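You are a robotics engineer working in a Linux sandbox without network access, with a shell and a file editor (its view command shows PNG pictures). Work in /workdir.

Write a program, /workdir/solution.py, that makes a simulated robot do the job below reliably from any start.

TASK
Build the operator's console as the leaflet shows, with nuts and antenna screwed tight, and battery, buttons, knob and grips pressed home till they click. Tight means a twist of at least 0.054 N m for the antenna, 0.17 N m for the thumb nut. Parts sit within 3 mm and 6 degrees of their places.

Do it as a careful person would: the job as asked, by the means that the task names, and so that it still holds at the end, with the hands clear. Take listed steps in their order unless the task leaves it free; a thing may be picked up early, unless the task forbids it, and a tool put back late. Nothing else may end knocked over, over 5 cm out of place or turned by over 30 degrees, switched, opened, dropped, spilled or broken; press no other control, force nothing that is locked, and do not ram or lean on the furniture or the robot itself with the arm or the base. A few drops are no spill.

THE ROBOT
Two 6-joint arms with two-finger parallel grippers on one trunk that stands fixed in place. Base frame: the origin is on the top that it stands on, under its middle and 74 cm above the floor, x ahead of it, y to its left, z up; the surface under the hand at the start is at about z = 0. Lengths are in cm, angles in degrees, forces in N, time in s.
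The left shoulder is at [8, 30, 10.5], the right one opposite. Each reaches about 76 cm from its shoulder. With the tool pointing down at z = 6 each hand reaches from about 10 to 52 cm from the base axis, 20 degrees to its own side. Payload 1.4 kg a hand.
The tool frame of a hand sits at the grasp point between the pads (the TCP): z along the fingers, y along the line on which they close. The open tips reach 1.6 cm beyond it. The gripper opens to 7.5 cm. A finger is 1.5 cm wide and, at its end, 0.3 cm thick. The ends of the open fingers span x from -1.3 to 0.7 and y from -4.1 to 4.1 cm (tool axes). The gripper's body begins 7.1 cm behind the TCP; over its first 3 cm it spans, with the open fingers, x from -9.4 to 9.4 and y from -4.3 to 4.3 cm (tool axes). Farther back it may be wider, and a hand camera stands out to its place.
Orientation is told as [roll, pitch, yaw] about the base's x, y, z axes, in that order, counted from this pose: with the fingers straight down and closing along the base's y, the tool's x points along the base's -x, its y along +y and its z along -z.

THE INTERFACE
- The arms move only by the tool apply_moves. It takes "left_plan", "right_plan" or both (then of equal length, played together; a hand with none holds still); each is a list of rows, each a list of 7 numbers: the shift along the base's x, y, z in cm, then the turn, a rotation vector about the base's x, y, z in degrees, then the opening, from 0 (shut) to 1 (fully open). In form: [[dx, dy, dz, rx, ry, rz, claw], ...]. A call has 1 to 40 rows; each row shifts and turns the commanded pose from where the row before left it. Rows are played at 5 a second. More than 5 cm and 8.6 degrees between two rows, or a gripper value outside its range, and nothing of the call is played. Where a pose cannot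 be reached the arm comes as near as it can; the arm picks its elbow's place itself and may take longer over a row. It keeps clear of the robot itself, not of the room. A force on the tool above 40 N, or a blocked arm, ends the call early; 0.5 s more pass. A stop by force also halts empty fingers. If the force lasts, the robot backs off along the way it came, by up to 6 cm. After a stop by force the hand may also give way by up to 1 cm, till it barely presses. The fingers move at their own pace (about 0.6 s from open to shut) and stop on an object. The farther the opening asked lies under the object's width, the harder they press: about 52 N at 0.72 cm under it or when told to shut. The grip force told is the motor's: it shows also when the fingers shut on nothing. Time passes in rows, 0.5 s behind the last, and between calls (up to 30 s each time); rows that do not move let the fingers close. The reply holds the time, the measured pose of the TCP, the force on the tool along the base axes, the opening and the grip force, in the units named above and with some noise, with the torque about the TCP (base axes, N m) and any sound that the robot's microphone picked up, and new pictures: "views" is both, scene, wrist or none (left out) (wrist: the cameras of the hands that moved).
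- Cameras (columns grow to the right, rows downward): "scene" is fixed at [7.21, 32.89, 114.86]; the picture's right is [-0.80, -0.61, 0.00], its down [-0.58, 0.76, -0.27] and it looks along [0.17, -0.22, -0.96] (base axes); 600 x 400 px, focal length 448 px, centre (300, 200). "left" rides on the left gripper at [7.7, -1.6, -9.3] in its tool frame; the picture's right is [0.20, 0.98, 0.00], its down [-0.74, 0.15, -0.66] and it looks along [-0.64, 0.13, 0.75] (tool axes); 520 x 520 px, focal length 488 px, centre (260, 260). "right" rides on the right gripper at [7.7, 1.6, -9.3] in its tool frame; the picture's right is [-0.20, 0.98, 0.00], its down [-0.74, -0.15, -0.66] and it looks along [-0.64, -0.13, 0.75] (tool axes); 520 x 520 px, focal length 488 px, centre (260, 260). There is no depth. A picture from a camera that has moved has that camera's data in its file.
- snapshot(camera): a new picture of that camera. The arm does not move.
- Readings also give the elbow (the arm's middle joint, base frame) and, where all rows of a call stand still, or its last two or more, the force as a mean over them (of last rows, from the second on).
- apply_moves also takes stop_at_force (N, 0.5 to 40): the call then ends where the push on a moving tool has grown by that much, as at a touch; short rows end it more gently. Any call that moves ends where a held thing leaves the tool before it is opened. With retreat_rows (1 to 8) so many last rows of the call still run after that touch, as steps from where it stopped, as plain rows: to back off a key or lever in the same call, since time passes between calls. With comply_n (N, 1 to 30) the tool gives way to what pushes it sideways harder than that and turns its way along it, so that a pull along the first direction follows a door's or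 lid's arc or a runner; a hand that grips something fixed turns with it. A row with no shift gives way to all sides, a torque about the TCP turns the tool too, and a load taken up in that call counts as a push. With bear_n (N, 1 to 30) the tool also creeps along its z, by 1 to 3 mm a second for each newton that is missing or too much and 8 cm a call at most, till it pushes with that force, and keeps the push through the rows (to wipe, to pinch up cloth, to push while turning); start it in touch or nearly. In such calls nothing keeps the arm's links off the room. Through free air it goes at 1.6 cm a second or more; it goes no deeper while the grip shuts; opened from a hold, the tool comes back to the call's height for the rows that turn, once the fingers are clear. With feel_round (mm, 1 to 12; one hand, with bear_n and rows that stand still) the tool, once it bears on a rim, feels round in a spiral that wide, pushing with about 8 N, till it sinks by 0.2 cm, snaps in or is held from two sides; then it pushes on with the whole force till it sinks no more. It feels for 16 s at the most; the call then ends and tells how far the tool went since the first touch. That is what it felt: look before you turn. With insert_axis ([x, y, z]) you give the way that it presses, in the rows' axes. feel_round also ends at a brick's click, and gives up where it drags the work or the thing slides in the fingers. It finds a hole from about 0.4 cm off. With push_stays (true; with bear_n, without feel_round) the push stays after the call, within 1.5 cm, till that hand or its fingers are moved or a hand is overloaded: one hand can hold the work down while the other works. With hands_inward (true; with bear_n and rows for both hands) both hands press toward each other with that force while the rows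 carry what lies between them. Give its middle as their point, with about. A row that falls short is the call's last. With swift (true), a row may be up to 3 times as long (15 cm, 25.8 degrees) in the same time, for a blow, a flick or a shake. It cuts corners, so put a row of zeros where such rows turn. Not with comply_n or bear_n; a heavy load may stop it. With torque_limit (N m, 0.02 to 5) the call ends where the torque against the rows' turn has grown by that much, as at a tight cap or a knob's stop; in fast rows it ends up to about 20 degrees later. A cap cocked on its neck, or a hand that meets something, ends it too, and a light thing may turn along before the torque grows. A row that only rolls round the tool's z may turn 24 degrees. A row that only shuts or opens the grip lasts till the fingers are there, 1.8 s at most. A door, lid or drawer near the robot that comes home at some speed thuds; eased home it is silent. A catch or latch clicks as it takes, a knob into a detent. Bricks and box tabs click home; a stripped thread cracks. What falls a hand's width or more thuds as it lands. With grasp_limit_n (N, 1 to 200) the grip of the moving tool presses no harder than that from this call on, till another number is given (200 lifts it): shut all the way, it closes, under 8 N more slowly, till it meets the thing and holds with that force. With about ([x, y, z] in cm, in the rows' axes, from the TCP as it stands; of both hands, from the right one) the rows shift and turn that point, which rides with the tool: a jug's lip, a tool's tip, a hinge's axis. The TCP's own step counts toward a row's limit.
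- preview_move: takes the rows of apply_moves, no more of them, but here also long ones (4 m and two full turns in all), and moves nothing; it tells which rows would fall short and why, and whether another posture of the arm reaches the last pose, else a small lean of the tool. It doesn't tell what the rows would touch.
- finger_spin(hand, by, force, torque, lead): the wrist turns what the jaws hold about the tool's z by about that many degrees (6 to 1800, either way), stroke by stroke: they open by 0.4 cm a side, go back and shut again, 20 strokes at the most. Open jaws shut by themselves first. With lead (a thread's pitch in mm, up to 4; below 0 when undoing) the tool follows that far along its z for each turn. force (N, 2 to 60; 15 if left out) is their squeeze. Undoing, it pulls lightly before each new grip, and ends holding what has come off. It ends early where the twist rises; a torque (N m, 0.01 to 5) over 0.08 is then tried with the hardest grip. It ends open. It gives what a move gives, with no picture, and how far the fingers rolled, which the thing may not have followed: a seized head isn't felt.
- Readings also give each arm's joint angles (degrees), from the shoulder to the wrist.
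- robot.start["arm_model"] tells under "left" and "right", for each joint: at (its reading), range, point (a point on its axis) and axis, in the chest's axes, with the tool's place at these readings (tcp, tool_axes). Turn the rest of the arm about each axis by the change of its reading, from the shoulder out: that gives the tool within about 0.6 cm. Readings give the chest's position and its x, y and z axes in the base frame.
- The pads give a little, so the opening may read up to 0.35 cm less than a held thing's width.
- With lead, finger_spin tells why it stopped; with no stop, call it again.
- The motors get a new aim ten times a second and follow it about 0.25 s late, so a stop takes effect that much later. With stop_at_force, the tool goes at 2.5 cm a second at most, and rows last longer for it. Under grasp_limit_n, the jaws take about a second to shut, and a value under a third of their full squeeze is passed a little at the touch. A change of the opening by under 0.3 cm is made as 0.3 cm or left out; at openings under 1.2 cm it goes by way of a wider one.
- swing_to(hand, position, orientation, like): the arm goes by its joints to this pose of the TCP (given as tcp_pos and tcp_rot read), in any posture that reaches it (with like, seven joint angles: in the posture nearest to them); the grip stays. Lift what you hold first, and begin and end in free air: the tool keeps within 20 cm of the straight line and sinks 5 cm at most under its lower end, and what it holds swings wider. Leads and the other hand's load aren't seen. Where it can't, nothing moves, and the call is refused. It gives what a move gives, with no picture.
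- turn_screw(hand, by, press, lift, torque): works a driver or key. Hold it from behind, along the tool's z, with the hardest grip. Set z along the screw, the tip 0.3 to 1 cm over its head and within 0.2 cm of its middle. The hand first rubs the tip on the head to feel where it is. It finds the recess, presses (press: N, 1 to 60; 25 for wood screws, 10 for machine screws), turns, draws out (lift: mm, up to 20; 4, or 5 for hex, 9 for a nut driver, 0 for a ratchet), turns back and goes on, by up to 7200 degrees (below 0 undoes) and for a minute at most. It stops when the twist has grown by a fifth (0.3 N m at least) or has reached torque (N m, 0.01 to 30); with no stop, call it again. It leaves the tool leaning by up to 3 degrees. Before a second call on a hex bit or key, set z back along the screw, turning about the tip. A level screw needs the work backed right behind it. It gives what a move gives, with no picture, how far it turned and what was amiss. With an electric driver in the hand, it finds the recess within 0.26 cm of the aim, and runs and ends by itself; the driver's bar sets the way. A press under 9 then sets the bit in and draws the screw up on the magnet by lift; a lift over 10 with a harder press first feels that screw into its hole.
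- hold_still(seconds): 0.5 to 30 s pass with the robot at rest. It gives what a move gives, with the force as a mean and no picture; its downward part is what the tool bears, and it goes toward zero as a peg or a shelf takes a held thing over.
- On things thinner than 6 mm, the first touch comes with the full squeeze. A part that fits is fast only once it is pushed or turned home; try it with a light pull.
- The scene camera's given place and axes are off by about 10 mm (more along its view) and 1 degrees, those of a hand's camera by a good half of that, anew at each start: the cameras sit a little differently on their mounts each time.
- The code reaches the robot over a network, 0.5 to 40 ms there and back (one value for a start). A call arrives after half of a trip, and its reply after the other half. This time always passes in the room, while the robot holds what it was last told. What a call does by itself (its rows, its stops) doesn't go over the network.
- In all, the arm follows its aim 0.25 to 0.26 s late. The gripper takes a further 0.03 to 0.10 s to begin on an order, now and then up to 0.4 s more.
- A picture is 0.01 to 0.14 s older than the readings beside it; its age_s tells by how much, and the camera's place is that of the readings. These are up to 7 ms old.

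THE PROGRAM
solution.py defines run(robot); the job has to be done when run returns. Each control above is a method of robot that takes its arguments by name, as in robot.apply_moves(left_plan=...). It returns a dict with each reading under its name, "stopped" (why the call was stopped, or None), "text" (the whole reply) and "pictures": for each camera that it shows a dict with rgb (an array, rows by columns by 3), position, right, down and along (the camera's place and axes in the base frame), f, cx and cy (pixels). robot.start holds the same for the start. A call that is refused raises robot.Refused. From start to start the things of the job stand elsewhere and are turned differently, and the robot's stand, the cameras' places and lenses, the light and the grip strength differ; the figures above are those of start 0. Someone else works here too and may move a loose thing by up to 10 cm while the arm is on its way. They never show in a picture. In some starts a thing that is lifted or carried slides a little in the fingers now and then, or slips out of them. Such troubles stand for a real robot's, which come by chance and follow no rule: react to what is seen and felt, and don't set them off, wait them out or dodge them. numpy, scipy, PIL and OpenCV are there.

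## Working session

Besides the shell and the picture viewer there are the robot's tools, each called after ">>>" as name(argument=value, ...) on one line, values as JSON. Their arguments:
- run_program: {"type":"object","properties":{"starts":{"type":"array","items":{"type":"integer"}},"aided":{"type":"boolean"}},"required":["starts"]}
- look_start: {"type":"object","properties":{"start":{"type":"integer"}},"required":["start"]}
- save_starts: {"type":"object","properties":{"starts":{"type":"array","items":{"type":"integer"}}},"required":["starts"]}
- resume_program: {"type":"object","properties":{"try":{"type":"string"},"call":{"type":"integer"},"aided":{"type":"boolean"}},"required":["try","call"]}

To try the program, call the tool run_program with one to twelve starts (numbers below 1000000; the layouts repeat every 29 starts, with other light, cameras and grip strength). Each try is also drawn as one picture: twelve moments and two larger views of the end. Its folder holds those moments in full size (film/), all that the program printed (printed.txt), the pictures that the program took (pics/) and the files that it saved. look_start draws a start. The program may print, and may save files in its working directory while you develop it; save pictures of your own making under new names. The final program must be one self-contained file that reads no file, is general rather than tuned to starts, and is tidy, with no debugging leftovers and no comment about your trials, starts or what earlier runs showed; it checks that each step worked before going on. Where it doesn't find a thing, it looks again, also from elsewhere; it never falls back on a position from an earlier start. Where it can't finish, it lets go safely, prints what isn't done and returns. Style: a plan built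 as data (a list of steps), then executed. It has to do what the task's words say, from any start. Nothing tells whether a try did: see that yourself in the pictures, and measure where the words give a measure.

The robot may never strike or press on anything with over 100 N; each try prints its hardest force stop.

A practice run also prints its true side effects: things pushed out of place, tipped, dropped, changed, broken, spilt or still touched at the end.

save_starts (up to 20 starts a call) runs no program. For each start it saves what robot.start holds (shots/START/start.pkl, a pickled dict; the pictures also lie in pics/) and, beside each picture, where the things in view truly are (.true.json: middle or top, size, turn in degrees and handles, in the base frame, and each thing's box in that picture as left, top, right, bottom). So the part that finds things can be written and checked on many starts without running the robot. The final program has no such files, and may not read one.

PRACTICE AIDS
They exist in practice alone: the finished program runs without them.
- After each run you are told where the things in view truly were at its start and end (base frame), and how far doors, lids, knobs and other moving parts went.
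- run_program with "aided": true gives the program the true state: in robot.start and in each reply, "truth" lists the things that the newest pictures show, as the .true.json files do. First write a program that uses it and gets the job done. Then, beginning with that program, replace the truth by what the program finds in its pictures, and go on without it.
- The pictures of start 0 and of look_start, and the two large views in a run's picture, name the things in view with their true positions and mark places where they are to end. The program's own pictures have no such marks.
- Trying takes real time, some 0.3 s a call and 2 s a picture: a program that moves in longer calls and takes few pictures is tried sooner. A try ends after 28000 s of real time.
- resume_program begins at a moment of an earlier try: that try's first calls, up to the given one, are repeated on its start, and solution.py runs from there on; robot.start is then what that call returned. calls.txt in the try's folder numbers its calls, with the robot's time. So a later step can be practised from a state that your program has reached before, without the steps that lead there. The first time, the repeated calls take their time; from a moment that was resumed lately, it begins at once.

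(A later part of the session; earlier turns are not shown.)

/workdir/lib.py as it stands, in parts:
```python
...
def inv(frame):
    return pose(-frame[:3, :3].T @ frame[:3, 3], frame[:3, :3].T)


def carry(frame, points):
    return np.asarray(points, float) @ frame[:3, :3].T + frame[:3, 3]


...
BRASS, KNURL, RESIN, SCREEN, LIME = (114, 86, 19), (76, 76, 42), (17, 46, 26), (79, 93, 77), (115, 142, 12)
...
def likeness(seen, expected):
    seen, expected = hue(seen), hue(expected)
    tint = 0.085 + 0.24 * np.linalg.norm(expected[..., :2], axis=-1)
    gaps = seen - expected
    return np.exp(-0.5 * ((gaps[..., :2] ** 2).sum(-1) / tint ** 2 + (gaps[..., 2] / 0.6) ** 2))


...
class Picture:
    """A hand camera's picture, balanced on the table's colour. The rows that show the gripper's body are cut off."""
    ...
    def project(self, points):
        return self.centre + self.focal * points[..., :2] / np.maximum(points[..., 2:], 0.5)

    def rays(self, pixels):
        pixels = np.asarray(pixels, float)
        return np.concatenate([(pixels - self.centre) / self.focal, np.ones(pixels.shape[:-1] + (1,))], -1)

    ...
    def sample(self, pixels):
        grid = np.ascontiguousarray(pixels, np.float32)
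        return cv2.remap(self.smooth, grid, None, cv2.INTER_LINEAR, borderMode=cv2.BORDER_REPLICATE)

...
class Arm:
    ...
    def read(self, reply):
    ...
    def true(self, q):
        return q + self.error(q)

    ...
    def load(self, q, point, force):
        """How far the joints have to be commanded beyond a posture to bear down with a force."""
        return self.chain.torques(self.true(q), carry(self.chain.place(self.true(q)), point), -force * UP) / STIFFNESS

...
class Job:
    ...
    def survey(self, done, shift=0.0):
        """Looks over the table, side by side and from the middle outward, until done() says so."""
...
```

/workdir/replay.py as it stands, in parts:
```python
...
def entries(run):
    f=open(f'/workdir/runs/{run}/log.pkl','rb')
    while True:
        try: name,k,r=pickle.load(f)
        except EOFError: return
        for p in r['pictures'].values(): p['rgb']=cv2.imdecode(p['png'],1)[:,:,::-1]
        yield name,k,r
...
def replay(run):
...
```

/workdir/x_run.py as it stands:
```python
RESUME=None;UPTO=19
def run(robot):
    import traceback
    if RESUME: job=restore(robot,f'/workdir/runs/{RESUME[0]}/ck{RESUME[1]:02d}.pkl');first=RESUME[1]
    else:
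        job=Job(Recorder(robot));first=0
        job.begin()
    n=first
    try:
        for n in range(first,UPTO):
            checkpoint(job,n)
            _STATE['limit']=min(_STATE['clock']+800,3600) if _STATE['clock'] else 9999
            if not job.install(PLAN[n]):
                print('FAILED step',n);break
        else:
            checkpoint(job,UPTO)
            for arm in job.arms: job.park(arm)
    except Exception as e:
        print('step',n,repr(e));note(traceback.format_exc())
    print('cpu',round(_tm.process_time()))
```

```bash
cd /workdir; cat src/c_vision.py; cat src/x_run.py; cat go.sh; cat t69.py t70.py
```

```text
# ----------------------------------------------------------------------------------------------
# Vision: the edges that a shape should show are matched to those of a picture
# ----------------------------------------------------------------------------------------------

def hue(colours):
    """Two measures of tint and one of brightness."""
    colours = np.asarray(colours, np.float32)
    logs = np.log(colours + 0.3 * colours.mean(-1, keepdims=True) + 6)
    return np.stack([logs[..., 0] - logs[..., 1], logs[..., 2] - logs[..., 1], logs.mean(-1)], -1)


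def likeness(seen, expected):
    seen, expected = hue(seen), hue(expected)
    tint = 0.085 + 0.24 * np.linalg.norm(expected[..., :2], axis=-1)
    gaps = seen - expected
    return np.exp(-0.5 * ((gaps[..., :2] ** 2).sum(-1) / tint ** 2 + (gaps[..., 2] / 0.6) ** 2))


def balance(pixels, gains):
    """The gain that gives the table, the bluest large area, its own colour; gains keeps those of earlier pictures."""
    red, blue, light = (hue(pixels * np.median(gains, axis=0)) - hue(TABLE)).T
    table = (np.abs(blue - red - 0.08) < 0.2) & (np.abs(blue + red) < 0.16) & (light > -0.7)
    if table.mean() > 0.06:
        table &= blue - red > np.quantile((blue - red)[table], 0.8) - 0.1
        gains.append(TABLE / np.median(pixels[table], axis=0))
    return np.float32(gains[-1])


class Picture:
    """A hand camera's picture, balanced on the table's colour. The rows that show the gripper's body are cut off."""

    def __init__(self, data, gains):
        self.smooth = cv2.GaussianBlur(np.asarray(data["rgb"], np.float32)[:-44], (0, 0), 0.7)
        self.smooth *= balance(self.smooth[::4, ::4].reshape(-1, 3), gains)
        self.focal = float(data["f"])
        self.centre = np.array([data["cx"], data["cy"]], float) - 0.5
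        self.size = np.array(self.smooth.shape[1::-1])
        self.up = -UP
        self.hand = []

    def project(self, points):
        return self.centre + self.focal * points[..., :2] / np.maximum(points[..., 2:], 0.5)

    def rays(self, pixels):
        pixels = np.asarray(pixels, float)
        return np.concatenate([(pixels - self.centre) / self.focal, np.ones(pixels.shape[:-1] + (1,))], -1)

    def inside(self, pixels, border=4):
        return ((pixels > border) & (pixels < self.size - 1 - border)).all(-1)

    def sample(self, pixels):
        grid = np.ascontiguousarray(pixels, np.float32)
        return cv2.remap(self.smooth, grid, None, cv2.INTER_LINEAR, borderMode=cv2.BORDER_REPLICATE)

    @cached_property
    def bare(self):
        """Where the picture shows the table, lit or in shadow."""
        tints = hue(cv2.GaussianBlur(self.smooth, (0, 0), 1.2)) - hue(TABLE)
        return (np.linalg.norm(tints[..., :2], axis=-1) < 0.095) & (np.abs(tints[..., 2] + 0.2) < 0.8)

    @cached_property
    def slopes(self):
        half = cv2.pyrDown(self.smooth)
        both = np.dstack([cv2.Sobel(half, cv2.CV_32F, *order, scale=1 / 8) for order in ((1, 0), (0, 1))])
        return np.pad(both / (np.linalg.norm(both, axis=2, keepdims=True) + 4), ((64, 64), (64, 64), (0, 0)))

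    def frames(self, shape, frame):
        """The corners of the box in which a shape appears, or None where it is out of view."""
        points = carry(frame, shape.corners)
        flat = self.project(points[points[:, 2] > 2])
        if len(flat) and (flat.max(0) > 0).all() and (flat.min(0) < self.size).all():
            return flat.min(0), flat.max(0)
        return None

    def cover(self, bodies):
        mask = np.zeros(self.size[::-1], np.uint8)
        for shape, frame in bodies:
            for rings, _ in shape.solids:
                flat = np.clip(self.project(carry(frame, rings.reshape(-1, 3))), -5000, 5000)
                cv2.fillConvexPoly(mask, cv2.convexHull(flat.round().astype(np.int32)), 1)
        return mask

    def cast(self, bodies, pixels):
        """Depth, colour, shading and body number of what (shape, pose) pairs would show at the pixels."""
        depth, owner = np.full(len(pixels), np.inf), np.full(len(pixels), -1)
        colour, shade = np.tile(np.array(TABLE, float), (len(pixels), 1)), np.full((len(pixels), 1), 0.8)
        rays = self.rays(pixels)
        for number, (shape, frame) in enumerate(bodies):
            flat = self.project(carry(frame, shape.corners))
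            starts = [span[0] for span in shape.spans]
            low, high = np.minimum.reduceat(flat, starts), np.maximum.reduceat(flat, starts)
            near = ((pixels[:, 0] >= low[:, :1]) & (pixels[:, 0] <= high[:, :1])
                    & (pixels[:, 1] >= low[:, 1:]) & (pixels[:, 1] <= high[:, 1:]))
            normals = shape.normals @ frame[:3, :3].T
            offsets = shape.offsets + normals @ frame[:3, 3]
            light = 0.72 + 0.28 * normals @ self.up
            for solid in np.flatnonzero(near.any(1)):
                _, first, last = shape.spans[solid]
                chosen = np.flatnonzero(near[solid])
                slope = rays[chosen] @ normals[first:last].T
                reach = offsets[first:last] / np.where(slope == 0, 1e-12, slope)
                entries = np.where(slope < 0, reach, 0.0)
                face, entry = entries.argmax(1), entries.max(1)
                hit = (entry < np.where(slope >= 0, reach, np.inf).min(1)) & (entry < depth[chosen]) & (entry > 0)
                chosen = chosen[hit]
                depth[chosen], owner[chosen] = entry[hit], number
                colour[chosen], shade[chosen, 0] = shape.colours[solid], light[first + face[hit]]
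        return depth, colour, shade, owner


class Edges:
    """Points on the visible edges of a shape, each with the change of colour to expect across it."""

    def __init__(self, picture, shape, frame, others=(), most=700):
        facing = shape.normals @ inv(frame)[:3, 3] > shape.offsets
        one, two = facing[shape.edges[:, 2]], facing[shape.edges[:, 3]]
        ends = shape.edges[(one ^ two) | (shape.sharp & one), :2]
        corners = carry(frame, shape.corners)
        ends = ends[(corners[ends, 2] > 2).all(1)]
        flat = picture.project(corners)
        along = flat[ends[:, 1]] - flat[ends[:, 0]]
        lengths = np.linalg.norm(along, axis=1)
        total = np.r_[0, np.cumsum(lengths)]
        marks = np.arange(1.0, total[-1], np.clip(total[-1] / (3 * most), 2.0, 8.0))
        which = np.searchsorted(total, marks) - 1
        share = ((marks - total[which]) / lengths[which])[:, None]
        ends, across = ends[which], unit(along[which]) @ [[0, 1], [-1, 0]]
        points = corners[ends[:, 0]] * (1 - share) + corners[ends[:, 1]] * share
        pixels = picture.project(points)
        keep = np.flatnonzero(picture.inside(pixels))
        probes = pixels[keep] + across[keep] * np.array([0, 0.8, -0.8])[:, None, None]
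        depth, colour, shade, _ = picture.cast([(shape, frame), *others, *picture.hand], probes.reshape(-1, 2))
        depth, (_, one, two) = depth.reshape(3, -1), (colour * shade).reshape(3, -1, 3)
        sides = np.array([one - two, 0.6 * one - two, one - 0.6 * two, 0.33 * one - two, one - 0.33 * two]).transpose(1, 0, 2)
        strength = np.linalg.norm(one - two, axis=1)
        painted = np.linalg.norm(np.subtract(*colour.reshape(3, -1, 3)[1:]), axis=1) > 0
        sides[~painted] = sides[~painted, :1]
        good = np.flatnonzero((depth[0] > points[keep, 2] - 0.08) & (strength > 14)
                              & (depth[1:].min(0) > points[keep, 2] - 0.6))
        good = good[::len(good) // most + 1]
        keep = keep[good]
        self.picture, self.ends, self.share, self.across = picture, ends[keep], share[keep], across[keep]
        self.local, self.pixels = carry(inv(frame), points[keep]), pixels[keep]
        self.contrasts, self.strength, self.trust = unit(sides[good]), strength[good], 0.3 + 0.7 * painted[good]

    def __len__(self):
        return len(self.pixels)

    def scan(self, reach):
        """Finds the picture's edges of the expected colour change within reach pixels of each point."""
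        steps = np.arange(-reach - 1.5, reach + 1.6, 0.5)
        line = self.pixels[:, None] + steps[:, None] * self.across[:, None]
        side = (self.across @ [[0, 1], [-1, 0]])[:, None]
        profile = (self.picture.sample(line + side) + self.picture.sample(line - side)) / 2
        slope = profile[:, 2:] - profile[:, :-2]
        response = (slope @ self.contrasts.swapaxes(1, 2) * [1, 0.8, 0.8, 0.7, 0.7]).max(-1).clip(0)
        response = response ** 3 / ((slope ** 2).sum(-1) + 1e-6)
        left, middle, right = response[:, :-2], response[:, 1:-1], response[:, 2:]
        peak = (middle > left) & (middle >= right) & (middle > 1.5)
        self.offsets = steps[2:-2] + np.where(peak, (left - right) / (4 * (left + right - 2 * middle) - 1e-9), 0)
        self.merit = peak * middle ** 2 / (middle ** 2 + (2.5 + 0.04 * self.strength[:, None]) ** 2)

    def shift(self, frame):
        """How far each point lies across its edge at this pose, and how that changes with a small step."""
        points = carry(frame, self.local)
        moved_by = ((self.picture.project(points) - self.pixels) * self.across).sum(1)
        pull = np.c_[self.across, -(self.across * points[:, :2]).sum(1) / points[:, 2]]
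        pull = (pull * self.picture.focal / points[:, 2:]) @ frame[:3, :3]
        return moved_by, np.c_[pull, np.radians(np.cross(self.local, pull))]

    def match(self, moved_by, spread):
        """The likeliest distance from each point to its edge, and the weight that it deserves."""
        gaps = self.offsets - moved_by[:, None]
        odds = self.merit * np.exp(-0.5 * np.minimum((gaps / spread) ** 2, 60))
        total = odds.sum(1)
        return (odds * gaps).sum(1) / (total + 1e-9), total / (total + 0.3)


class Sight:
    """How much of a shape should be in view, and whether its colours or those of the table are there."""

    def __init__(self, picture, shape, frame, others=()):
        self.share = self.area = self.likeness = self.bare = self.alone = 0.0
        box = picture.frames(shape, frame)
        if box is None:
            return
        low, high = np.maximum(box[0] - 5, -300), np.minimum(box[1] + 5, picture.size + 300)
        grid = low + (high - low) * (np.indices((26, 26)).reshape(2, -1).T + 0.5) / 26
        depth, colour, shade, owner = picture.cast([(shape, frame)], grid)
        free = picture.inside(grid, 1) & (picture.cast([*others, *picture.hand], grid)[0] >= depth)
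        shown, beside = free & (owner == 0), free & (owner < 0)
        if shown.any():
            bare = picture.bare[tuple(np.clip(grid, 0, picture.size - 1).astype(int).T[::-1])]
            self.share, self.area = shown.sum() / (owner == 0).sum(), shown.mean() * np.prod(high - low)
            self.likeness = float(likeness(picture.sample(grid[None, shown])[0], (colour * shade)[shown]).mean())
            self.bare, self.alone = bare[shown].mean(), bare[beside].sum() / max(beside.sum(), 1)


def fit(picture, shape, guess, doubt, others=(), start=None, reach=8):
    """Refines a pose in the camera's frame; doubt is the covariance of the guess, in the shape's axes.

    Returns the pose, the share of the expected edges that were found, and the information gained.
    """
    frame, prior = guess if start is None else start, np.linalg.inv(doubt)
    score, gained = 0.0, np.zeros((6, 6))
    for spreads in (np.geomspace(reach / 1.8, 1.2, 10), [1.3, 1.0, 0.8, 0.8, 0.7, 0.7]):
        edges = Edges(picture, shape, frame, others)
        if len(edges) < 12:
            return frame, 0.0, np.zeros((6, 6))
        edges.scan(np.ceil(2 * spreads[0]))
        for spread in spreads:
            moved_by, slopes = edges.shift(frame)
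            gaps, weights = edges.match(moved_by, spread)
            weighted = slopes.T * weights * edges.trust / (spread ** 2 * (1.5 + len(edges) / 100))
            gained = weighted @ slopes
            step = np.linalg.solve(gained + prior, weighted @ gaps - prior @ step_of(inv(guess) @ frame))
            frame = frame @ nudge(step)
        found = weights * np.exp(-0.5 * (gaps / 0.9) ** 2)
        score = 1.35 * np.average(found, weights=np.minimum(edges.strength, 80) * edges.trust)
    return frame, score, gained


def slide(picture, shape, frame, reach, deep=0.0, others=()):
    """Shifts a pose by up to reach pixels across the line of sight and deep cm along it, to where it matches best."""
    edges = Edges(picture, shape, frame, others, most=160)
    if len(edges) < 12:
        return frame, 0.0
    span, middle = int(min(reach / 2 + 1, 63)), carry(frame, edges.local.mean(0))
    wanted = (edges.across[:, :, None] * edges.contrasts[:, :1]).reshape(-1, 6)
    wanted = (wanted * np.sqrt(edges.trust[:, None])).astype(np.float32)
    count = int(deep / norm(middle) * norm(edges.pixels.std(0)) / 3 + 0.5)
    results = []
    for depth in np.arange(-count, count + 1) * deep / (count + 0.5):
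        trial = pose(unit(middle) * depth) @ frame
        pixels = np.clip(picture.project(carry(trial, edges.local)), 0, picture.size - 1)
        votes = np.zeros((2 * span + 1, 2 * span + 1), np.float32)
        for (column, row), change in zip(np.round(pixels / 2).astype(int) + 64, wanted):
            window = picture.slopes[row - span:row + span + 1, column - span:column + span + 1]
            votes += np.maximum(window @ change, 0) ** 2
        row, column = np.unravel_index(votes.argmax(), votes.shape)
        target = picture.rays(picture.project(middle) + 2.0 * np.array([column - span, row - span]))
        swing = np.degrees(np.cross(unit(middle), unit(target)))
        results.append((pose(axes=turn(swing)) @ trial, votes.max() / (edges.trust.sum() + 10)))
    return max(results, key=lambda result: result[1])
#!/bin/bash
# go.sh [RUN k [UPTO]] : build, fresh or resuming
cd /workdir
if [ -n "$1" ] && [ "$1" != "-" ]; then sed -i "1s/.*/RESUME=('$1',$2);UPTO=${3:-19}/" x_run.py; grep "CHECKPOINT $2 " runs/$1/notes.txt; else sed -i "1s/.*/RESUME=None;UPTO=${2:-19}/" x_run.py; fi
python build.py x_run.py && python -m py_compile solution.py
import sys;sys.argv=['x']+sys.argv[1:]
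exec(open('/workdir/replay.py').read())
import itertools
_e=entries
entries=lambda run:itertools.islice(_e(run),int(sys.argv[2]))
job=replay(sys.argv[1])
import pickle,glob,sys,numpy as np
for f in sorted(glob.glob('runs/03[67]_*/looks.pkl')):
    g=open(f,'rb');prev=set();out=[];pos={}
    while True:
        try: d=pickle.load(g)
        except Exception: break
        now={t[0] for t in d['things'] if t[0] in('leaflet','ball in its dish')}
        for t in d['things']:
            if t[0]=='leaflet': pos[d['call']]=np.r_[t[1][:2,3],np.degrees(np.arctan2(t[1][1,0],t[1][0,0]))]
        out+=[f"-{n[:4]}@{d['call']}" for n in prev-now]+[f"+{n[:4]}@{d['call']}" for n in now-prev];prev=now
    p=np.array(list(pos.values()) or [[0,0,0]])
    print(f[5:16],' '.join(out),'| leaflet first',p[0].round(),'min',p.min(0).round(),'max',p.max(0).round(),'last',p[-1].round())cat: src/x_run.py: No such file or directory
```

```bash
cd /workdir; cat x_run.py harness.py replay.py | head -150; python t70.py; ls shots/0/ shots/0/pics; python - <<'E'
import json
d=json.load(open('shots/18/pics/000_scene.true.json')) if __import__('os').path.exists('shots/18/pics/000_scene.true.json') else None
print(type(d)); 
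for t in (d if isinstance(d,list) else d.get('things',d)): print(str(t)[:200])
E
```

```text
RESUME=None;UPTO=19
def run(robot):
    import traceback
    if RESUME: job=restore(robot,f'/workdir/runs/{RESUME[0]}/ck{RESUME[1]:02d}.pkl');first=RESUME[1]
    else:
        job=Job(Recorder(robot));first=0
        job.begin()
    n=first
    try:
        for n in range(first,UPTO):
            checkpoint(job,n)
            _STATE['limit']=min(_STATE['clock']+800,3600) if _STATE['clock'] else 9999
            if not job.install(PLAN[n]):
                print('FAILED step',n);break
        else:
            checkpoint(job,UPTO)
            for arm in job.arms: job.park(arm)
    except Exception as e:
        print('step',n,repr(e));note(traceback.format_exc())
    print('cpu',round(_tm.process_time()))
# development only: logging around the real program
import pickle as _pk, time as _tm, os as _os
np.set_printoptions(precision=2, suppress=True, linewidth=220)
_LOG = None
_STATE = dict(calls=0, clock=0.0, looks=0, last=None)
def note(*items):
    global _LOG
    if _LOG is None: _LOG = open(_os.environ.get("NOTES", "notes.txt"), "w", buffering=1)
    print(f"[{_STATE['calls']} {_STATE['clock']:.0f}s]", *(f"{x:.2f}" if isinstance(x, (float, np.floating)) else x for x in items), file=_LOG)
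def _pack(reply):
    d = {k: v for k, v in reply.items() if k != "pictures"}
    d["pictures"] = {c: {**{a: b for a, b in p.items() if a != "rgb"}, "png": cv2.imencode(".png", p["rgb"][:, :, ::-1])[1]} for c, p in (reply.get("pictures") or {}).items()}
    return d
class Recorder:
    def __init__(s, robot, calls=0):
        s._r = robot; s.start = robot.start; s.Refused = robot.Refused; _STATE["calls"] = calls
        s._f = open("log.pkl", "wb"); _pk.dump(("start", {}, _pack(robot.start)), s._f)
    def __getattr__(s, name):
        if name.startswith("_"): raise AttributeError(name)
        def call(**k):
            if _STATE["clock"] > _STATE.get("limit", 1e9): raise RuntimeError("dev time limit")
            reply = getattr(s._r, name)(**k)
            _STATE["calls"] += 1; _STATE["clock"] = reply.get("clock", _STATE["clock"])
            _pk.dump((name, k, _pack(reply)), s._f); s._f.flush()
            extra = [l for l in reply["text"].split("\n") if l and not l.startswith(("clock", "left", "right", "chest", "taken", "stops so far"))]
            if extra and name not in ("snapshot", "preview_move"): note("TEXT", name, extra)
            return reply
        return call
def shown(look):
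    P = look.picture; im = (255 * np.clip(P.smooth[:, :, ::-1] / 200, 0, 1) ** 0.7).astype(np.uint8)
    im = cv2.resize(im, None, fx=2, fy=2, interpolation=cv2.INTER_CUBIC)
    things = [t for t in look.world.things if t.known and P.frames(*look.body(t))]
    hand = P.hand
    items = [(*look.body(t), look.around(*look.body(t), [o for o in things if o is not t]), (255, 0, 255) if t in look.seen else (0, 0, 255), hand) for t in things]
    items += [(*b, [], (0, 255, 0), [h for h in hand if h is not b]) for b in hand]
    for shape, frame, others, colour, P.hand in items:
        for px in Edges(P, shape, frame, others, most=500).pixels:
            x, y = np.round((px + .5) * 2 - .5).astype(int); im[y:y + 2, x:x + 2] = colour
    P.hand = hand
    _os.makedirs("looks", exist_ok=True); cv2.imwrite(f"looks/{_STATE['calls']:04d}.jpg", im, [1, 88])
    if _STATE.get("dump") is None: _STATE["dump"] = open("looks.pkl", "wb")
    w, a = look.world, look.arm
    _pk.dump(dict(call=_STATE["calls"], arm=a.name, camera=a.camera(), mount=a.mount(), opening=a.opening, gain=list(a.gains), held=a.held and (a.held.kind.name, a.hold, a.felt),
                  things=[(t.kind.name, w.frame(t), t in look.seen, t.step and t.step.place) for t in w.things if t.known]), _STATE["dump"]); _STATE["dump"].flush()
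    note("LOOK", look.arm.name, look.arm.tool()[:3, 3], "seen", [t.kind.name for t in look.seen])

def checkpoint(job, index):
    robot = job.robot; job.robot = None
    for a in job.arms: a.robot = None; a.reply = None
    class P(_pk.Pickler):
        def persistent_id(s, o):
            if isinstance(o, Kind): return ("kind", o.name)
            if isinstance(o, Step): return ("step", next(i for i, x in enumerate(PLAN) if x is o))
            if isinstance(o, type) and globals().get(o.__name__) is o: return ("class", o.__name__)
        def reducer_override(s, o):
            if type(o) in (Job, Arm, World, Thing, Chain): return object.__new__, (type(o),), o.__dict__
            return NotImplemented
    with open(f"ck{index:02d}.pkl", "wb") as f: P(f).dump((job, _STATE["calls"]))
    job.robot = robot
    for a in job.arms: a.robot = robot
    note("CHECKPOINT", index, "call", _STATE["calls"])
def restore(robot, path):
    class U(_pk.Unpickler):
        def persistent_load(s, k): return KINDS[k[1]] if k[0] == "kind" else PLAN[k[1]] if k[0] == "step" else globals()[k[1]]
    job, calls = U(open(path, "rb")).load()
    job.robot = Recorder(robot, calls)
    for a in job.arms: a.robot = job.robot; a.__dict__.setdefault("clicked", False); a.__dict__.setdefault("pinching", None); "gains" in a.__dict__ or a.__dict__.update(gains=[a.gain])
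    for a in job.arms:
        if "sent" not in a.__dict__: a.read(robot.start); a.swing(a.q); a.lag[:] = a.lag.mean(0)
    for a in job.arms: a.chain.range[2, 0] = STRAIGHTEST; a.lag = a.lag.clip(-0.8, 0.8)
    for a in job.arms: a.__dict__.setdefault("oriented", True); a.__dict__.setdefault("width", a.opening)
    for t in job.world.things: t.__dict__.setdefault("failures", [])
    return job
def tell(job, reply, names):
    for t in reply.get("truth") or []:
        if t["name"] in names and t["foot_top_z"][0] > 0.2: note("TRUTH", t["name"], np.array(t["centre"]), t.get("yaw"), "tilt", t.get("tilt"), "foot", t["foot_top_z"])
# replay.py RUN [upto]: feeds a log's pictures through the world model (cwd scratch)
import sys,pickle,json,glob
exec(open('/workdir/lib.py').read())
def entries(run):
    f=open(f'/workdir/runs/{run}/log.pkl','rb')
    while True:
        try: name,k,r=pickle.load(f)
        except EOFError: return
        for p in r['pictures'].values(): p['rgb']=cv2.imdecode(p['png'],1)[:,:,::-1]
        yield name,k,r
def truths(s):
    out=[]
    for f in glob.glob(f'/workdir/shots/{s%29}/pics/*.true.json'):
        d=json.load(open(f));d=d if isinstance(d,list) else d.get('things',d)
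        out+=[(t['name'],np.array(t.get('centre') or t.get('middle')),t.get('yaw',0)) for t in d]
    return out
class R: pass
def replay(run):
    _os.makedirs(run,exist_ok=True);_os.chdir(run)
    global _LOG;_LOG=None
    it=entries(run);r=R();r.start=next(it)[2];job=Job(r);_STATE['calls']=0
    for a in job.arms: job.look(a,r.start)
    for n,(name,k,rep) in enumerate(it,1):
        _STATE['calls']=n
        for a in job.arms:
            if a.name+'_tcp_pos' in rep: a.read(rep)
        for a in job.arms:
            if a.name in rep['pictures']: job.look(a,rep)
    _os.chdir('..');return job
if __name__=='__main__' and sys.argv[0].endswith('replay.py'):
  for run in sys.argv[1:]:
    t0=_tm.process_time();job=replay(run);w=job.world;tr=truths(int(run.split('start')[1]));bad=[]
    for t in w.things:
        c=[norm(p[:2]-w.state[t.slots[:2]]) for n,p,y in tr if n==t.kind.name]
        if t.known and len(c) and min(c)>1.5 and (t.kind.count==1 or len({tuple(p.round()) for n,p,y in tr if n==t.kind.name})==2): bad.append((t.kind.name,round(min(c),1)))
    print(run,'missing',[t.kind.name for t in w.things if not t.known],'off',bad,'cpu',round(_tm.process_time()-t0),[a.mounted for a in job.arms])
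036_start0/ +ball@1 +leaf@7 -leaf@12 +leaf@18 | leaflet first [ 56.  24. -91.] min [ 56.   7. -91.] max [ 57.  24. -88.] last [ 57.   7. -88.]
036_start1/ +leaf@13 +ball@130 | leaflet first [ 55.  -7. -86.] min [ 54.  -9. -87.] max [ 55.  -7. -86.] last [ 54.  -9. -87.]
036_start11 +ball@1 +leaf@523 -leaf@527 +leaf@532 | leaflet first [ 51.  21. -93.] min [ 51.   2. -93.] max [ 51.  21. -91.] last [ 51.   2. -91.]
036_start16 +leaf@7 -leaf@12 +ball@18 | leaflet first [ 59.  27. -90.] min [ 59.  27. -90.] max [ 59.  27. -90.] last [ 59.  27. -90.]
036_start18 +leaf@7 -leaf@12 | leaflet first [ 56.  26. -90.] min [ 56.  26. -90.] max [ 56.  26. -90.] last [ 56.  26. -90.]
036_start19 +leaf@13 +ball@19 | leaflet first [ 58.  -6. -90.] min [ 58.  -6. -91.] max [ 58.  -6. -88.] last [ 58.  -6. -88.]
036_start22  | leaflet first [0 0 0] min [0 0 0] max [0 0 0] last [0 0 0]
036_start25 +leaf@17 +ball@673 | leaflet first [ 57.   2. -91.] min [ 57.   2. -92.] max [ 58.   2. -89.] last [ 57.   2. -90.]
036_start26 +ball@1 +leaf@6 | leaflet first [ 56.   1. -89.] min [ 51.  -6. -97.] max [ 60.   1. -85.] last [ 60.   1. -85.]
036_start27 +ball@1 | leaflet first [0 0 0] min [0 0 0] max [0 0 0] last [0 0 0]
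036_start3/ +leaf@14 +ball@19 | leaflet first [ 56. -22. -91.] min [ 56. -22. -92.] max [ 56. -22. -91.] last [ 56. -22. -91.]
036_start7/ +leaf@14 +ball@20 | leaflet first [ 57.  -6. -91.] min [ 57. -27. -91.] max [ 57.  -6. -89.] last [ 57. -26. -90.]
037_start1/ +leaf@13 +ball@600 | leaflet first [ 54.  -7. -87.] min [ 54. -10. -87.] max [ 55.  -7. -85.] last [ 55. -10. -85.]
037_start18 +leaf@7 -leaf@12 +leaf@479 -leaf@499 | leaflet first [ 56.  25. -91.] min [ 31. -18. -92.] max [ 56.  26. -82.] last [ 31. -18. -83.]
037_start2/ +leaf@16 -leaf@21 +ball@21 | leaflet first [ 54. -24. -90.] min [ 54. -24. -90.] max [ 54. -24. -90.] last [ 54. -24. -90.]
037_start20 +leaf@7 -leaf@12 +ball@18 | leaflet first [ 58.  27. -90.] min [ 57.  27. -90.] max [ 58.  27. -90.] last [ 58.  27. -90.]
037_start21 +ball@22 +leaf@49 | leaflet first [ 55.  -3. -88.] min [ 55.  -3. -88.] max [ 55.  -3. -88.] last [ 55.  -3. -88.]
037_start22  | leaflet first [0 0 0] min [0 0 0] max [0 0 0] last [0 0 0]
037_start24 +ball@1 +leaf@7 -leaf@12 | leaflet first [ 57.  26. -91.] min [ 57.  26. -91.] max [ 57.  26. -91.] last [ 57.  26. -91.]
037_start25 +ball@18 +leaf@106 -leaf@118 | leaflet first [ 39.   0. -92.] min [ 39.   0. -92.] max [ 39.   0. -92.] last [ 39.   0. -92.]
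037_start26 +ball@1 +leaf@6 | leaflet first [ 56.   1. -88.] min [ 55.   0. -90.] max [ 56.   1. -88.] last [ 56.   1. -89.]
037_start28 +ball@1 +leaf@7 | leaflet first [ 54.  24. -91.] min [ 54.  23. -92.] max [ 55.  25. -88.] last [ 55.  24. -88.]
037_start4/ +ball@18 | leaflet first [0 0 0] min [0 0 0] max [0 0 0] last [0 0 0]
037_start5/ +ball@1 +leaf@7 | leaflet first [ 55.  24. -85.] min [ 55.  22. -86.] max [ 56.  24. -83.] last [ 56.  22. -83.]
shots/0/:
pics
start.pkl

shots/0/pics:
000_left.json
000_left.png
000_left.true.json
000_right.json
000_right.png
000_right.true.json
000_scene.json
000_scene.png
000_scene.true.json
<class 'dict'>
{'name': 'circuit board', 'centre': [41.9, -3.7, 2.1], 'size': [10.4, 12.2, 4.1], 'yaw': -94.0, 'tilt': 0, 'foot_top_z': [0.0, 4.1], 'box': [356, 154, 403, 206]}
{'name': 'face panel', 'centre': [56.3, 53.7, 1.0], 'size': [25.0, 15.0, 1.9], 'yaw': 8.0, 'tilt': 0, 'foot_top_z': [0.0, 1.9], 'box': [150, 53, 212, 139]}
{'name': 'radio module', 'centre': [44.6, 36.2, 2.3], 'size': [3.6, 2.8, 4.6], 'yaw': 93.0, 'tilt': 0, 'foot_top_z': [0.0, 4.6], 'box': [227, 137, 242, 151]}
{'name': 'joystick module', 'centre': [26.1, 54.9, 3.6], 'size': [3.4, 3.4, 7.2], 'yaw': 135.0, 'tilt': 0, 'foot_top_z': [0.0, 7.2], 'box': [140, 189, 160, 208]}
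{'name': 'dust boot', 'centre': [24.6, 47.8, 1.0], 'size': [3.4, 3.4, 1.9], 'yaw': -15.0, 'tilt': 0, 'foot_top_z': [0.0, 1.9], 'box': [169, 203, 183, 216]}
{'name': 'joystick module', 'centre': [17.9, 1.2, 3.6], 'size': [3.4, 3.4, 7.2], 'yaw': -80.0, 'tilt': 0, 'foot_top_z': [0.0, 7.2], 'box': [341, 259, 356, 273]}
{'name': 'dust boot', 'centre': [24.8, -14.0, 1.0], 'size': [3.4, 3.4, 1.9], 'yaw': 37.0, 'tilt': 0, 'foot_top_z': [0.0, 1.9], 'box': [404, 243, 418, 256]}
{'name': 'battery', 'centre': [17.4, 26.4, 1.2], 'size': [4.4, 2.8, 2.4], 'yaw': 73.0, 'tilt': 0, 'foot_top_z': [0.0, 2.4], 'box': [240, 241, 261, 259]}
{'name': 'antenna', 'centre': [36.7, -15.7, 3.1], 'size': [1.4, 1.4, 6.2], 'yaw': -51.0, 'tilt': 0, 'foot_top_z': [0.0, 6.2], 'box': [420, 200, 431, 209]}
{'name': 'ball grip', 'centre': [29.6, 41.3, 1.4], 'size': [2.7, 2.7, 2.7], 'yaw': -79.0, 'tilt': 0, 'foot_top_z': [0.0, 2.7], 'box': [198, 189, 209, 199]}
{'name': 'thumb nut', 'centre': [18.6, 19.6, 0.8], 'size': [2.2, 2.2, 1.5], 'yaw': 140.0, 'tilt': 0, 'foot_top_z': [0.0, 1.5], 'box': [273, 246, 282, 255]}
{'name': 'ball grip', 'centre': [52.7, -25.3, 1.4], 'size': [2.7, 2.7, 2.7], 'yaw': -17.0, 'tilt': 0, 'foot_top_z': [0.0, 2.7], 'box': [461, 148, 472, 159]}
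{'name': 'thumb nut', 'centre': [19.9, 11.8, 0.8], 'size': [2.2, 2.2, 1.5], 'yaw': 157.0, 'tilt': 0, 'foot_top_z': [0.0, 1.5], 'box': [304, 246, 313, 255]}
{'name': 'green button', 'centre': [25.0, -27.2, 0.7], 'size': [1.8, 1.8, 1.4], 'yaw': 23.0, 'tilt': 0, 'foot_top_z': [0.0, 1.4], 'box': [458, 254, 467, 262]}
{'name': 'yellow button', 'centre': [4.8, 46.1, 0.7], 'size': [1.8, 1.8, 1.4], 'yaw': 88.0, 'tilt': 0, 'foot_top_z': [0.0, 1.4], 'box': [160, 283, 168, 290]}
{'name': 'blue button', 'centre': [43.3, 5.6, 0.7], 'size': [1.8, 1.8, 1.4], 'yaw': -28.0, 'tilt': 0, 'foot_top_z': [0.0, 1.4], 'box': [343, 164, 350, 172]}
```

```bash
cd /workdir; python - <<'E'
import cv2,numpy as np,glob
ims=[cv2.imread(f'shots/{s}/pics/000_scene.png') for s in (18,22,27,4,25,1)]
im=np.vstack([np.hstack(ims[:3]),np.hstack(ims[3:])]);cv2.imwrite('tmp/s.png',im)
E
python - <<'E'
import json,glob
names={}
for f in glob.glob('/workdir/shots/*/pics/*.true.json'):
    d=json.load(open(f))
    for t in d['things']:
        names.setdefault(t['name'],[]).append((int(f.split('/')[3]),t['centre'],t['size'],t['yaw']))
for n in names:
    print(n,len(names[n]))
for n in names:
    if 'ball' in n and 'grip' not in n or 'dish' in n or 'leaf' in n: print(n,sorted(names[n])[:40])
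E
```

```text
circuit board 87
face panel 87
radio module 84
joystick module 159
dust boot 168
battery 87
antenna 87
ball grip 150
thumb nut 168
yellow button 78
blue button 87
white button 45
green button 84
dial knob 21
```

View /workdir/tmp/s.png

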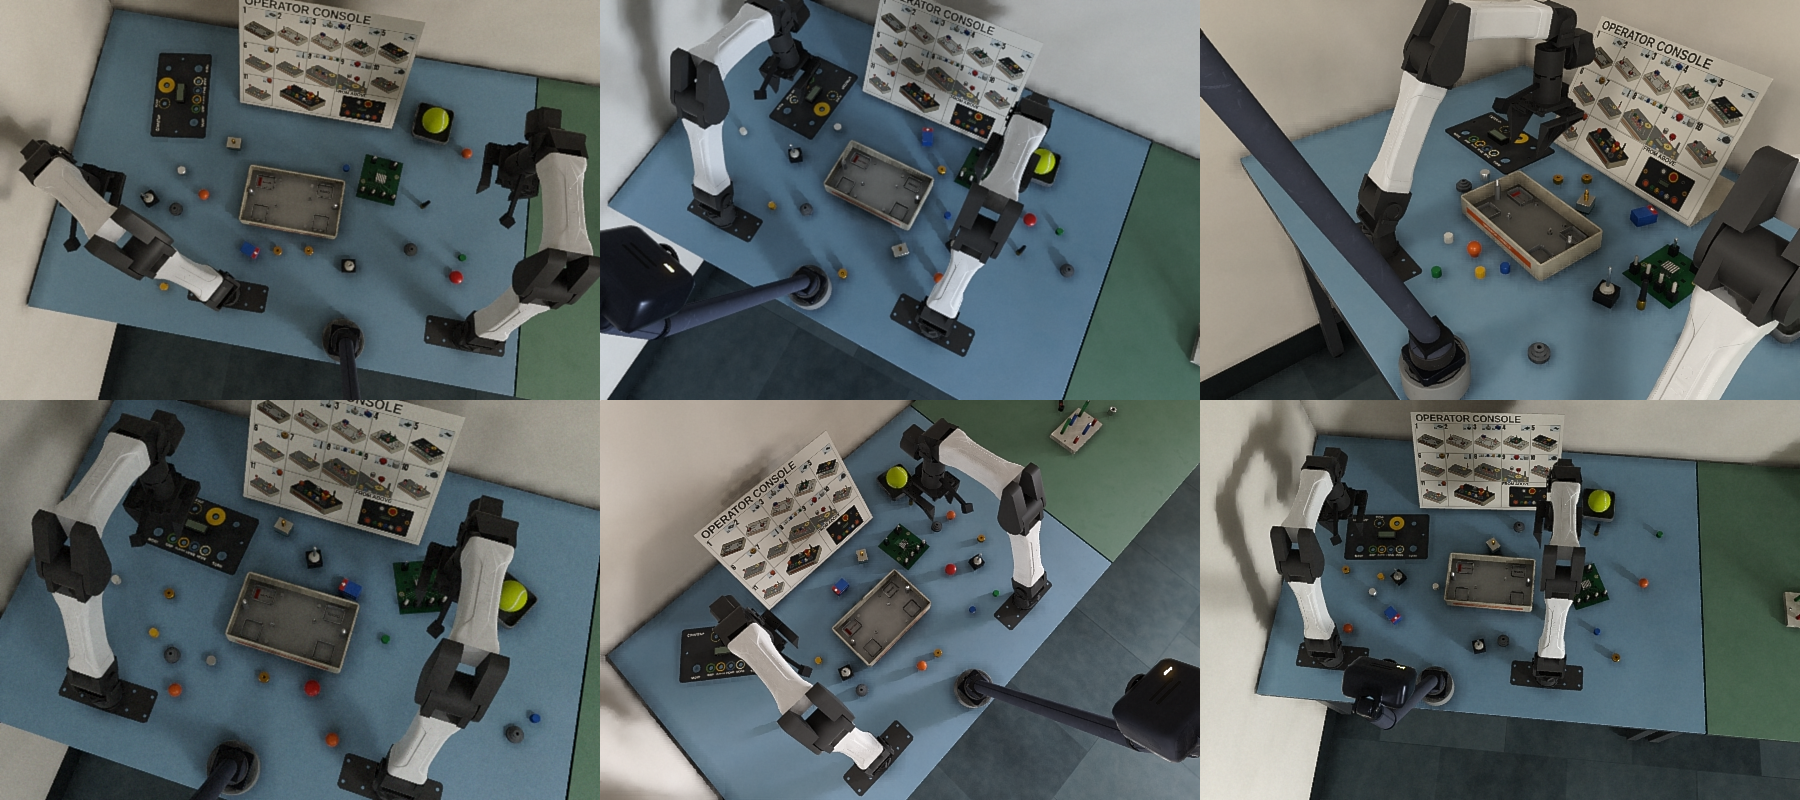

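```bash
cd /workdir; cat > t71.py <<'E'
# collects the survey pictures of runs with camera poses -> tmp/survey.pkl
import sys,pickle,glob,os
exec(open('/workdir/replay.py').read().split("if __name__")[0])
out={}
for d in sorted(glob.glob('runs/03[5-7]_start*')):
    run=os.path.basename(d)
    if not os.path.exists(d+'/looks.pkl'): continue
    ck=[l for l in open(d+'/notes.txt') if 'CHECKPOINT 0 ' in l]
    if not ck: continue
    last=int(ck[0].split()[-1])
    g=open(d+'/looks.pkl','rb');looks=[]
    while True:
        try: x=pickle.load(g)
        except Exception: break
        if x['call']>last: break
        looks.append(x)
    pics={}
    for n,(name,k,r) in enumerate(entries(run)):
        if n>last: break
        for c,p in r['pictures'].items(): pics[n,c]=p
    out[run]=[(x,pics[x['call'],x['arm']]) for x in looks if (x['call'],x['arm']) in pics]
    for x,p in out[run]: p.pop('rgb')
    print(run,last,len(out[run]),end=' | ')
pickle.dump(out,open('tmp/survey.pkl','wb'))
E
NOTES=/dev/null python t71.py; cat > t72.py <<'E'
import pickle
exec(open('/workdir/lib.py').read())
S=pickle.load(open('tmp/survey.pkl','rb'));tiles=[]
for run,looks in S.items():
    best=None
    for x,p in looks:
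        p['rgb']=cv2.imdecode(p['png'],1)[:,:,::-1]
        P=Picture(p,list(x['gain']));m=likeness(P.smooth,np.array(LIME))>0.5
        if m.sum()<300: continue
        c=np.argwhere(m).mean(0)[::-1];sc=m.sum()*min(1,min(*c,*(P.size-c))/140)
        if not best or sc>best[0]: best=(sc,x,P,c)
    if not best: print(run,'none');continue
    _,x,P,c=best;cam=x['camera'];r=P.rays(c)@cam[:3,:3].T;b=cam[:3,3]+r*(4-cam[2,3])/r[2]
    g=(np.indices((200,200)).transpose(1,2,0)-100)/-10.
    pts=np.dstack([g+b[:2],np.full((200,200),2.5)])
    im=P.sample(P.project(carry(inv(cam),pts.reshape(-1,3))).reshape(200,200,2))
    im=(255*np.clip(im[:,:,::-1]/200,0,1)**0.6).astype(np.uint8).copy()
    cv2.putText(im,f"{run[2:3]}_{run[9:]} {b[0]:.0f},{b[1]:.0f}",(2,12),0,0.45,(0,0,255),1);tiles.append(im)
while len(tiles)%8: tiles.append(0*tiles[0])
cv2.imwrite('tmp/s.png',np.vstack([np.hstack(tiles[i:i+8]) for i in range(0,len(tiles),8)]))
E
NOTES=/dev/null python t72.py
```

```text
035_start13 23 20 | 035_start14 21 18 | 035_start15 23 18 | 036_start0 21 18 | 036_start1 21 18 | 036_start11 23 20 | 036_start16 21 18 | 036_start18 21 18 | 036_start19 20 17 | 036_start22 23 20 | 036_start25 23 20 | 036_start26 20 17 | 036_start27 21 18 | 036_start3 21 18 | 036_start7 20 17 | 037_start1 21 18 | 037_start18 21 18 | 037_start2 23 19 | 037_start20 21 18 | 037_start21 22 19 | 037_start22 23 20 | 037_start24 23 20 | 037_start25 23 20 | 037_start26 20 17 | 037_start28 21 18 | 037_start4 23 19 | 037_start5 20 17 | 
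```

View /workdir/tmp/s.png

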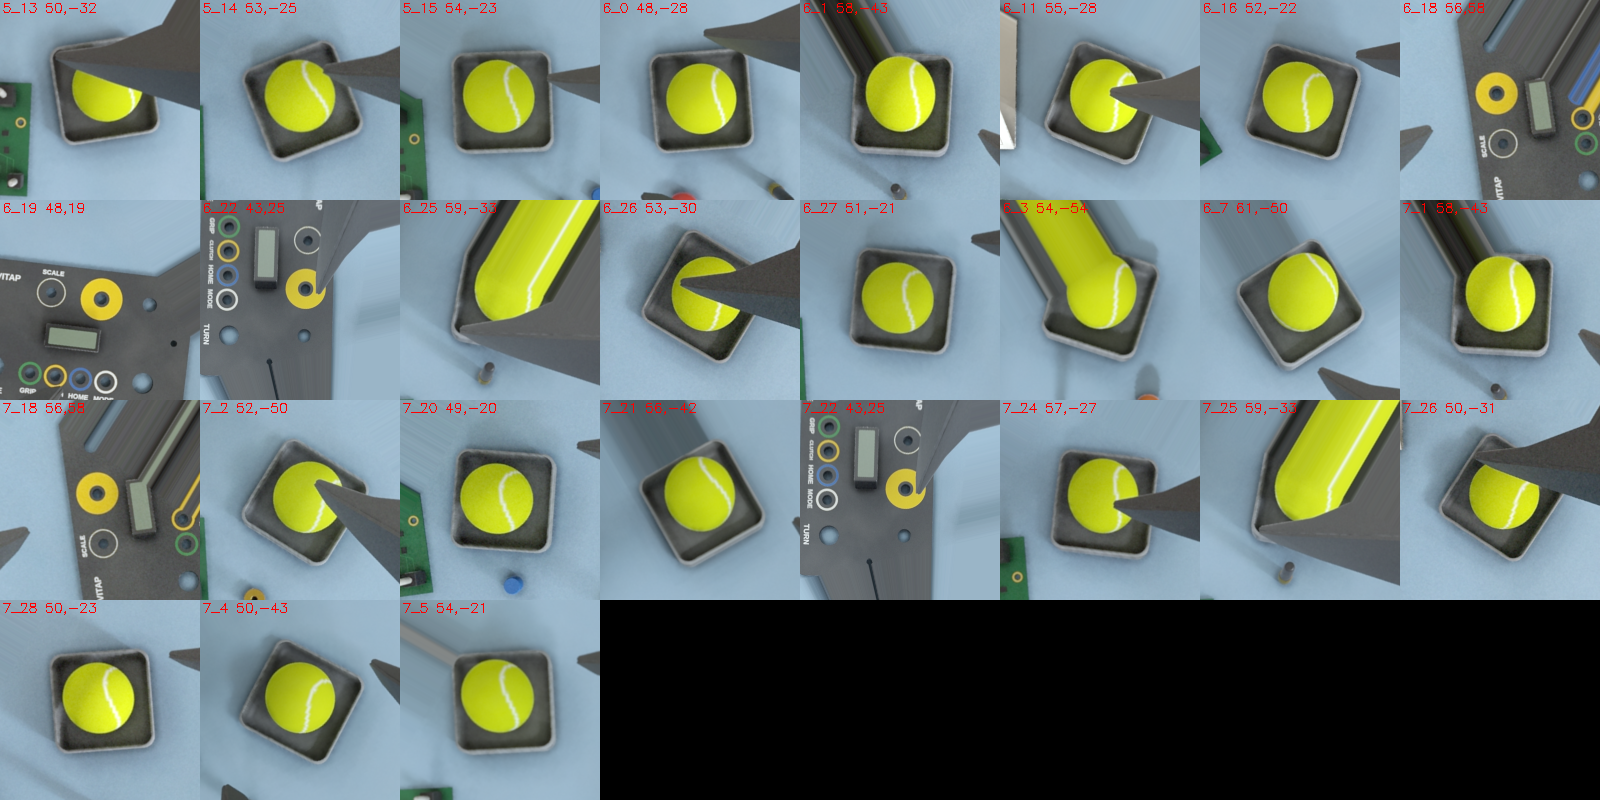

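```bash
cd /workdir; cat src/a_geom.py | sed -n 1,151p | grep -v '^$' | head -140
```

```text
from collections import namedtuple
from contextlib import suppress
from functools import cached_property
from itertools import islice
import cv2
import numpy as np
from scipy.spatial import ConvexHull
from scipy.spatial.transform import Rotation
cv2.setNumThreads(1)
# ----------------------------------------------------------------------------------------------
# Poses: 4 x 4 matrices, lengths in cm, angles in degrees
# ----------------------------------------------------------------------------------------------
DOWN = np.diag([-1.0, 1.0, -1.0])
UP = np.array([0.0, 0.0, 1.0])
def turn(vector):
    return Rotation.from_rotvec(np.radians(vector)).as_matrix()
def turn_of(matrix):
    return np.degrees(Rotation.from_matrix(matrix[:3, :3]).as_rotvec())
def pose(place=(0, 0, 0), axes=None, yaw=0.0):
    result = np.eye(4)
    result[:3, :3] = turn([0, 0, yaw]) if axes is None else axes
    result[:3, 3] = place
    return result
def nudge(step):
    """The pose that a small step (shift, then turn) stands for."""
    return pose(step[:3], turn(step[3:]))
def step_of(frame):
    return np.r_[frame[:3, 3], turn_of(frame)]
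def inv(frame):
    return pose(-frame[:3, :3].T @ frame[:3, 3], frame[:3, :3].T)
def carry(frame, points):
    return np.asarray(points, float) @ frame[:3, :3].T + frame[:3, 3]
def transfer(frame, about):
    """The matrix that turns a small step in the axes of about into the same motion in the axes of frame."""
    between = inv(frame) @ about
    axes = between[:3, :3]
    return np.block([[axes, np.radians(np.cross(between[:3, 3], axes.T)).T], [np.zeros((3, 3)), axes]])
def yaw_of(frame):
    return np.degrees(np.arctan2(frame[1, 0] - frame[0, 1], frame[0, 0] + frame[1, 1]))
def tilt_of(frame):
    return np.degrees(np.arccos(np.clip(frame[2, 2], -1, 1)))
def wrap(angle, period=360.0):
    return (angle + period / 2) % period - period / 2
def norm(vector):
    return float(np.linalg.norm(vector))
def unit(vectors):
    return vectors / (np.linalg.norm(vectors, axis=-1, keepdims=True) + 1e-12)
# ----------------------------------------------------------------------------------------------
# Shapes: unions of convex solids, each a stack of rings with a colour
# ----------------------------------------------------------------------------------------------
def stack(colour, outlines, heights, at=(0, 0)):
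    rings = [np.c_[np.add(outline, at), np.full(len(outline), z)] for outline, z in zip(outlines, heights)]
    return np.array(rings), colour
def circle(radius, sides=24):
    angles = (np.arange(sides) + 0.5) * 2 * np.pi / sides
    return np.c_[np.cos(angles), np.sin(angles)] * radius * (1 + 3.29 / sides ** 2)
def oblong(length, width, corner=0.0):
    signs = np.array([[1, 1], [-1, 1], [-1, -1], [1, -1]])
    centres = signs * [length / 2 - corner, width / 2 - corner]
    if not corner:
        return centres
    angles = np.radians(90 * np.arange(4)[:, None] + np.linspace(0, 90, 6))
    return (centres[:, None] + corner * np.stack([np.cos(angles), np.sin(angles)], -1)).reshape(-1, 2)
def block(colour, length, width, z0, z1, at=(0, 0), corner=0.0):
    return stack(colour, [oblong(length, width, corner)] * 2, [z0, z1], at)
def lathe(colour, *profile, at=(0, 0)):
    """A turned solid from (radius, height) pairs."""
    return stack(colour, [circle(radius) for radius, _ in profile], [z for _, z in profile], at)
def rod(colour, radius, z0, z1, at=(0, 0)):
    return lathe(colour, (radius, z0), (radius, z1), at=at)
def dome(radius, base, height, start=0):
    return [(radius * np.cos(angle), base + height * np.sin(angle)) for angle in np.radians(np.arange(start, 81, 16))]
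def moved(solids, frame):
    return [(carry(frame, rings), colour) for rings, colour in solids]
class Shape:
    """The corners, faces and edges of a list of solids."""
    def __init__(self, solids):
        self.solids = solids
        corners, planes, edges, self.spans = [], [], [], []
        for rings, _ in solids:
            points = rings.reshape(-1, 3)
            first, face = sum(map(len, corners)), sum(map(len, planes))
            hull = ConvexHull(points)
            faces, number = np.unique(hull.equations.round(5) + 0.0, axis=0, return_inverse=True)
            number = number.ravel()
            found = np.vstack([np.c_[np.delete(hull.simplices, k, 1), number, number[hull.neighbors[:, k]]]
                               for k in range(3)])
            found = found[found[:, 2] < found[:, 3]]
            if norm(rings[-1].mean(0) - rings[0].mean(0)) < 0.03:
                found = found[found[:, :2].min(1) >= rings.shape[1]]
            edges.append(found + [first, first, face, face])
            corners.append(points)
            planes.append(faces)
            self.spans.append((first, face, face + len(faces)))
        self.corners, self.edges, planes = np.vstack(corners), np.vstack(edges), np.vstack(planes)
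        self.normals, self.offsets = planes[:, :3], -planes[:, 3]
        self.sharp = (self.normals[self.edges[:, 2]] * self.normals[self.edges[:, 3]]).sum(1) < 0.8
        self.colours = np.array([colour for _, colour in solids], float)
        self.middle = (self.corners.min(0) + self.corners.max(0)) / 2
        self.size = norm(np.ptp(self.corners, axis=0))
```

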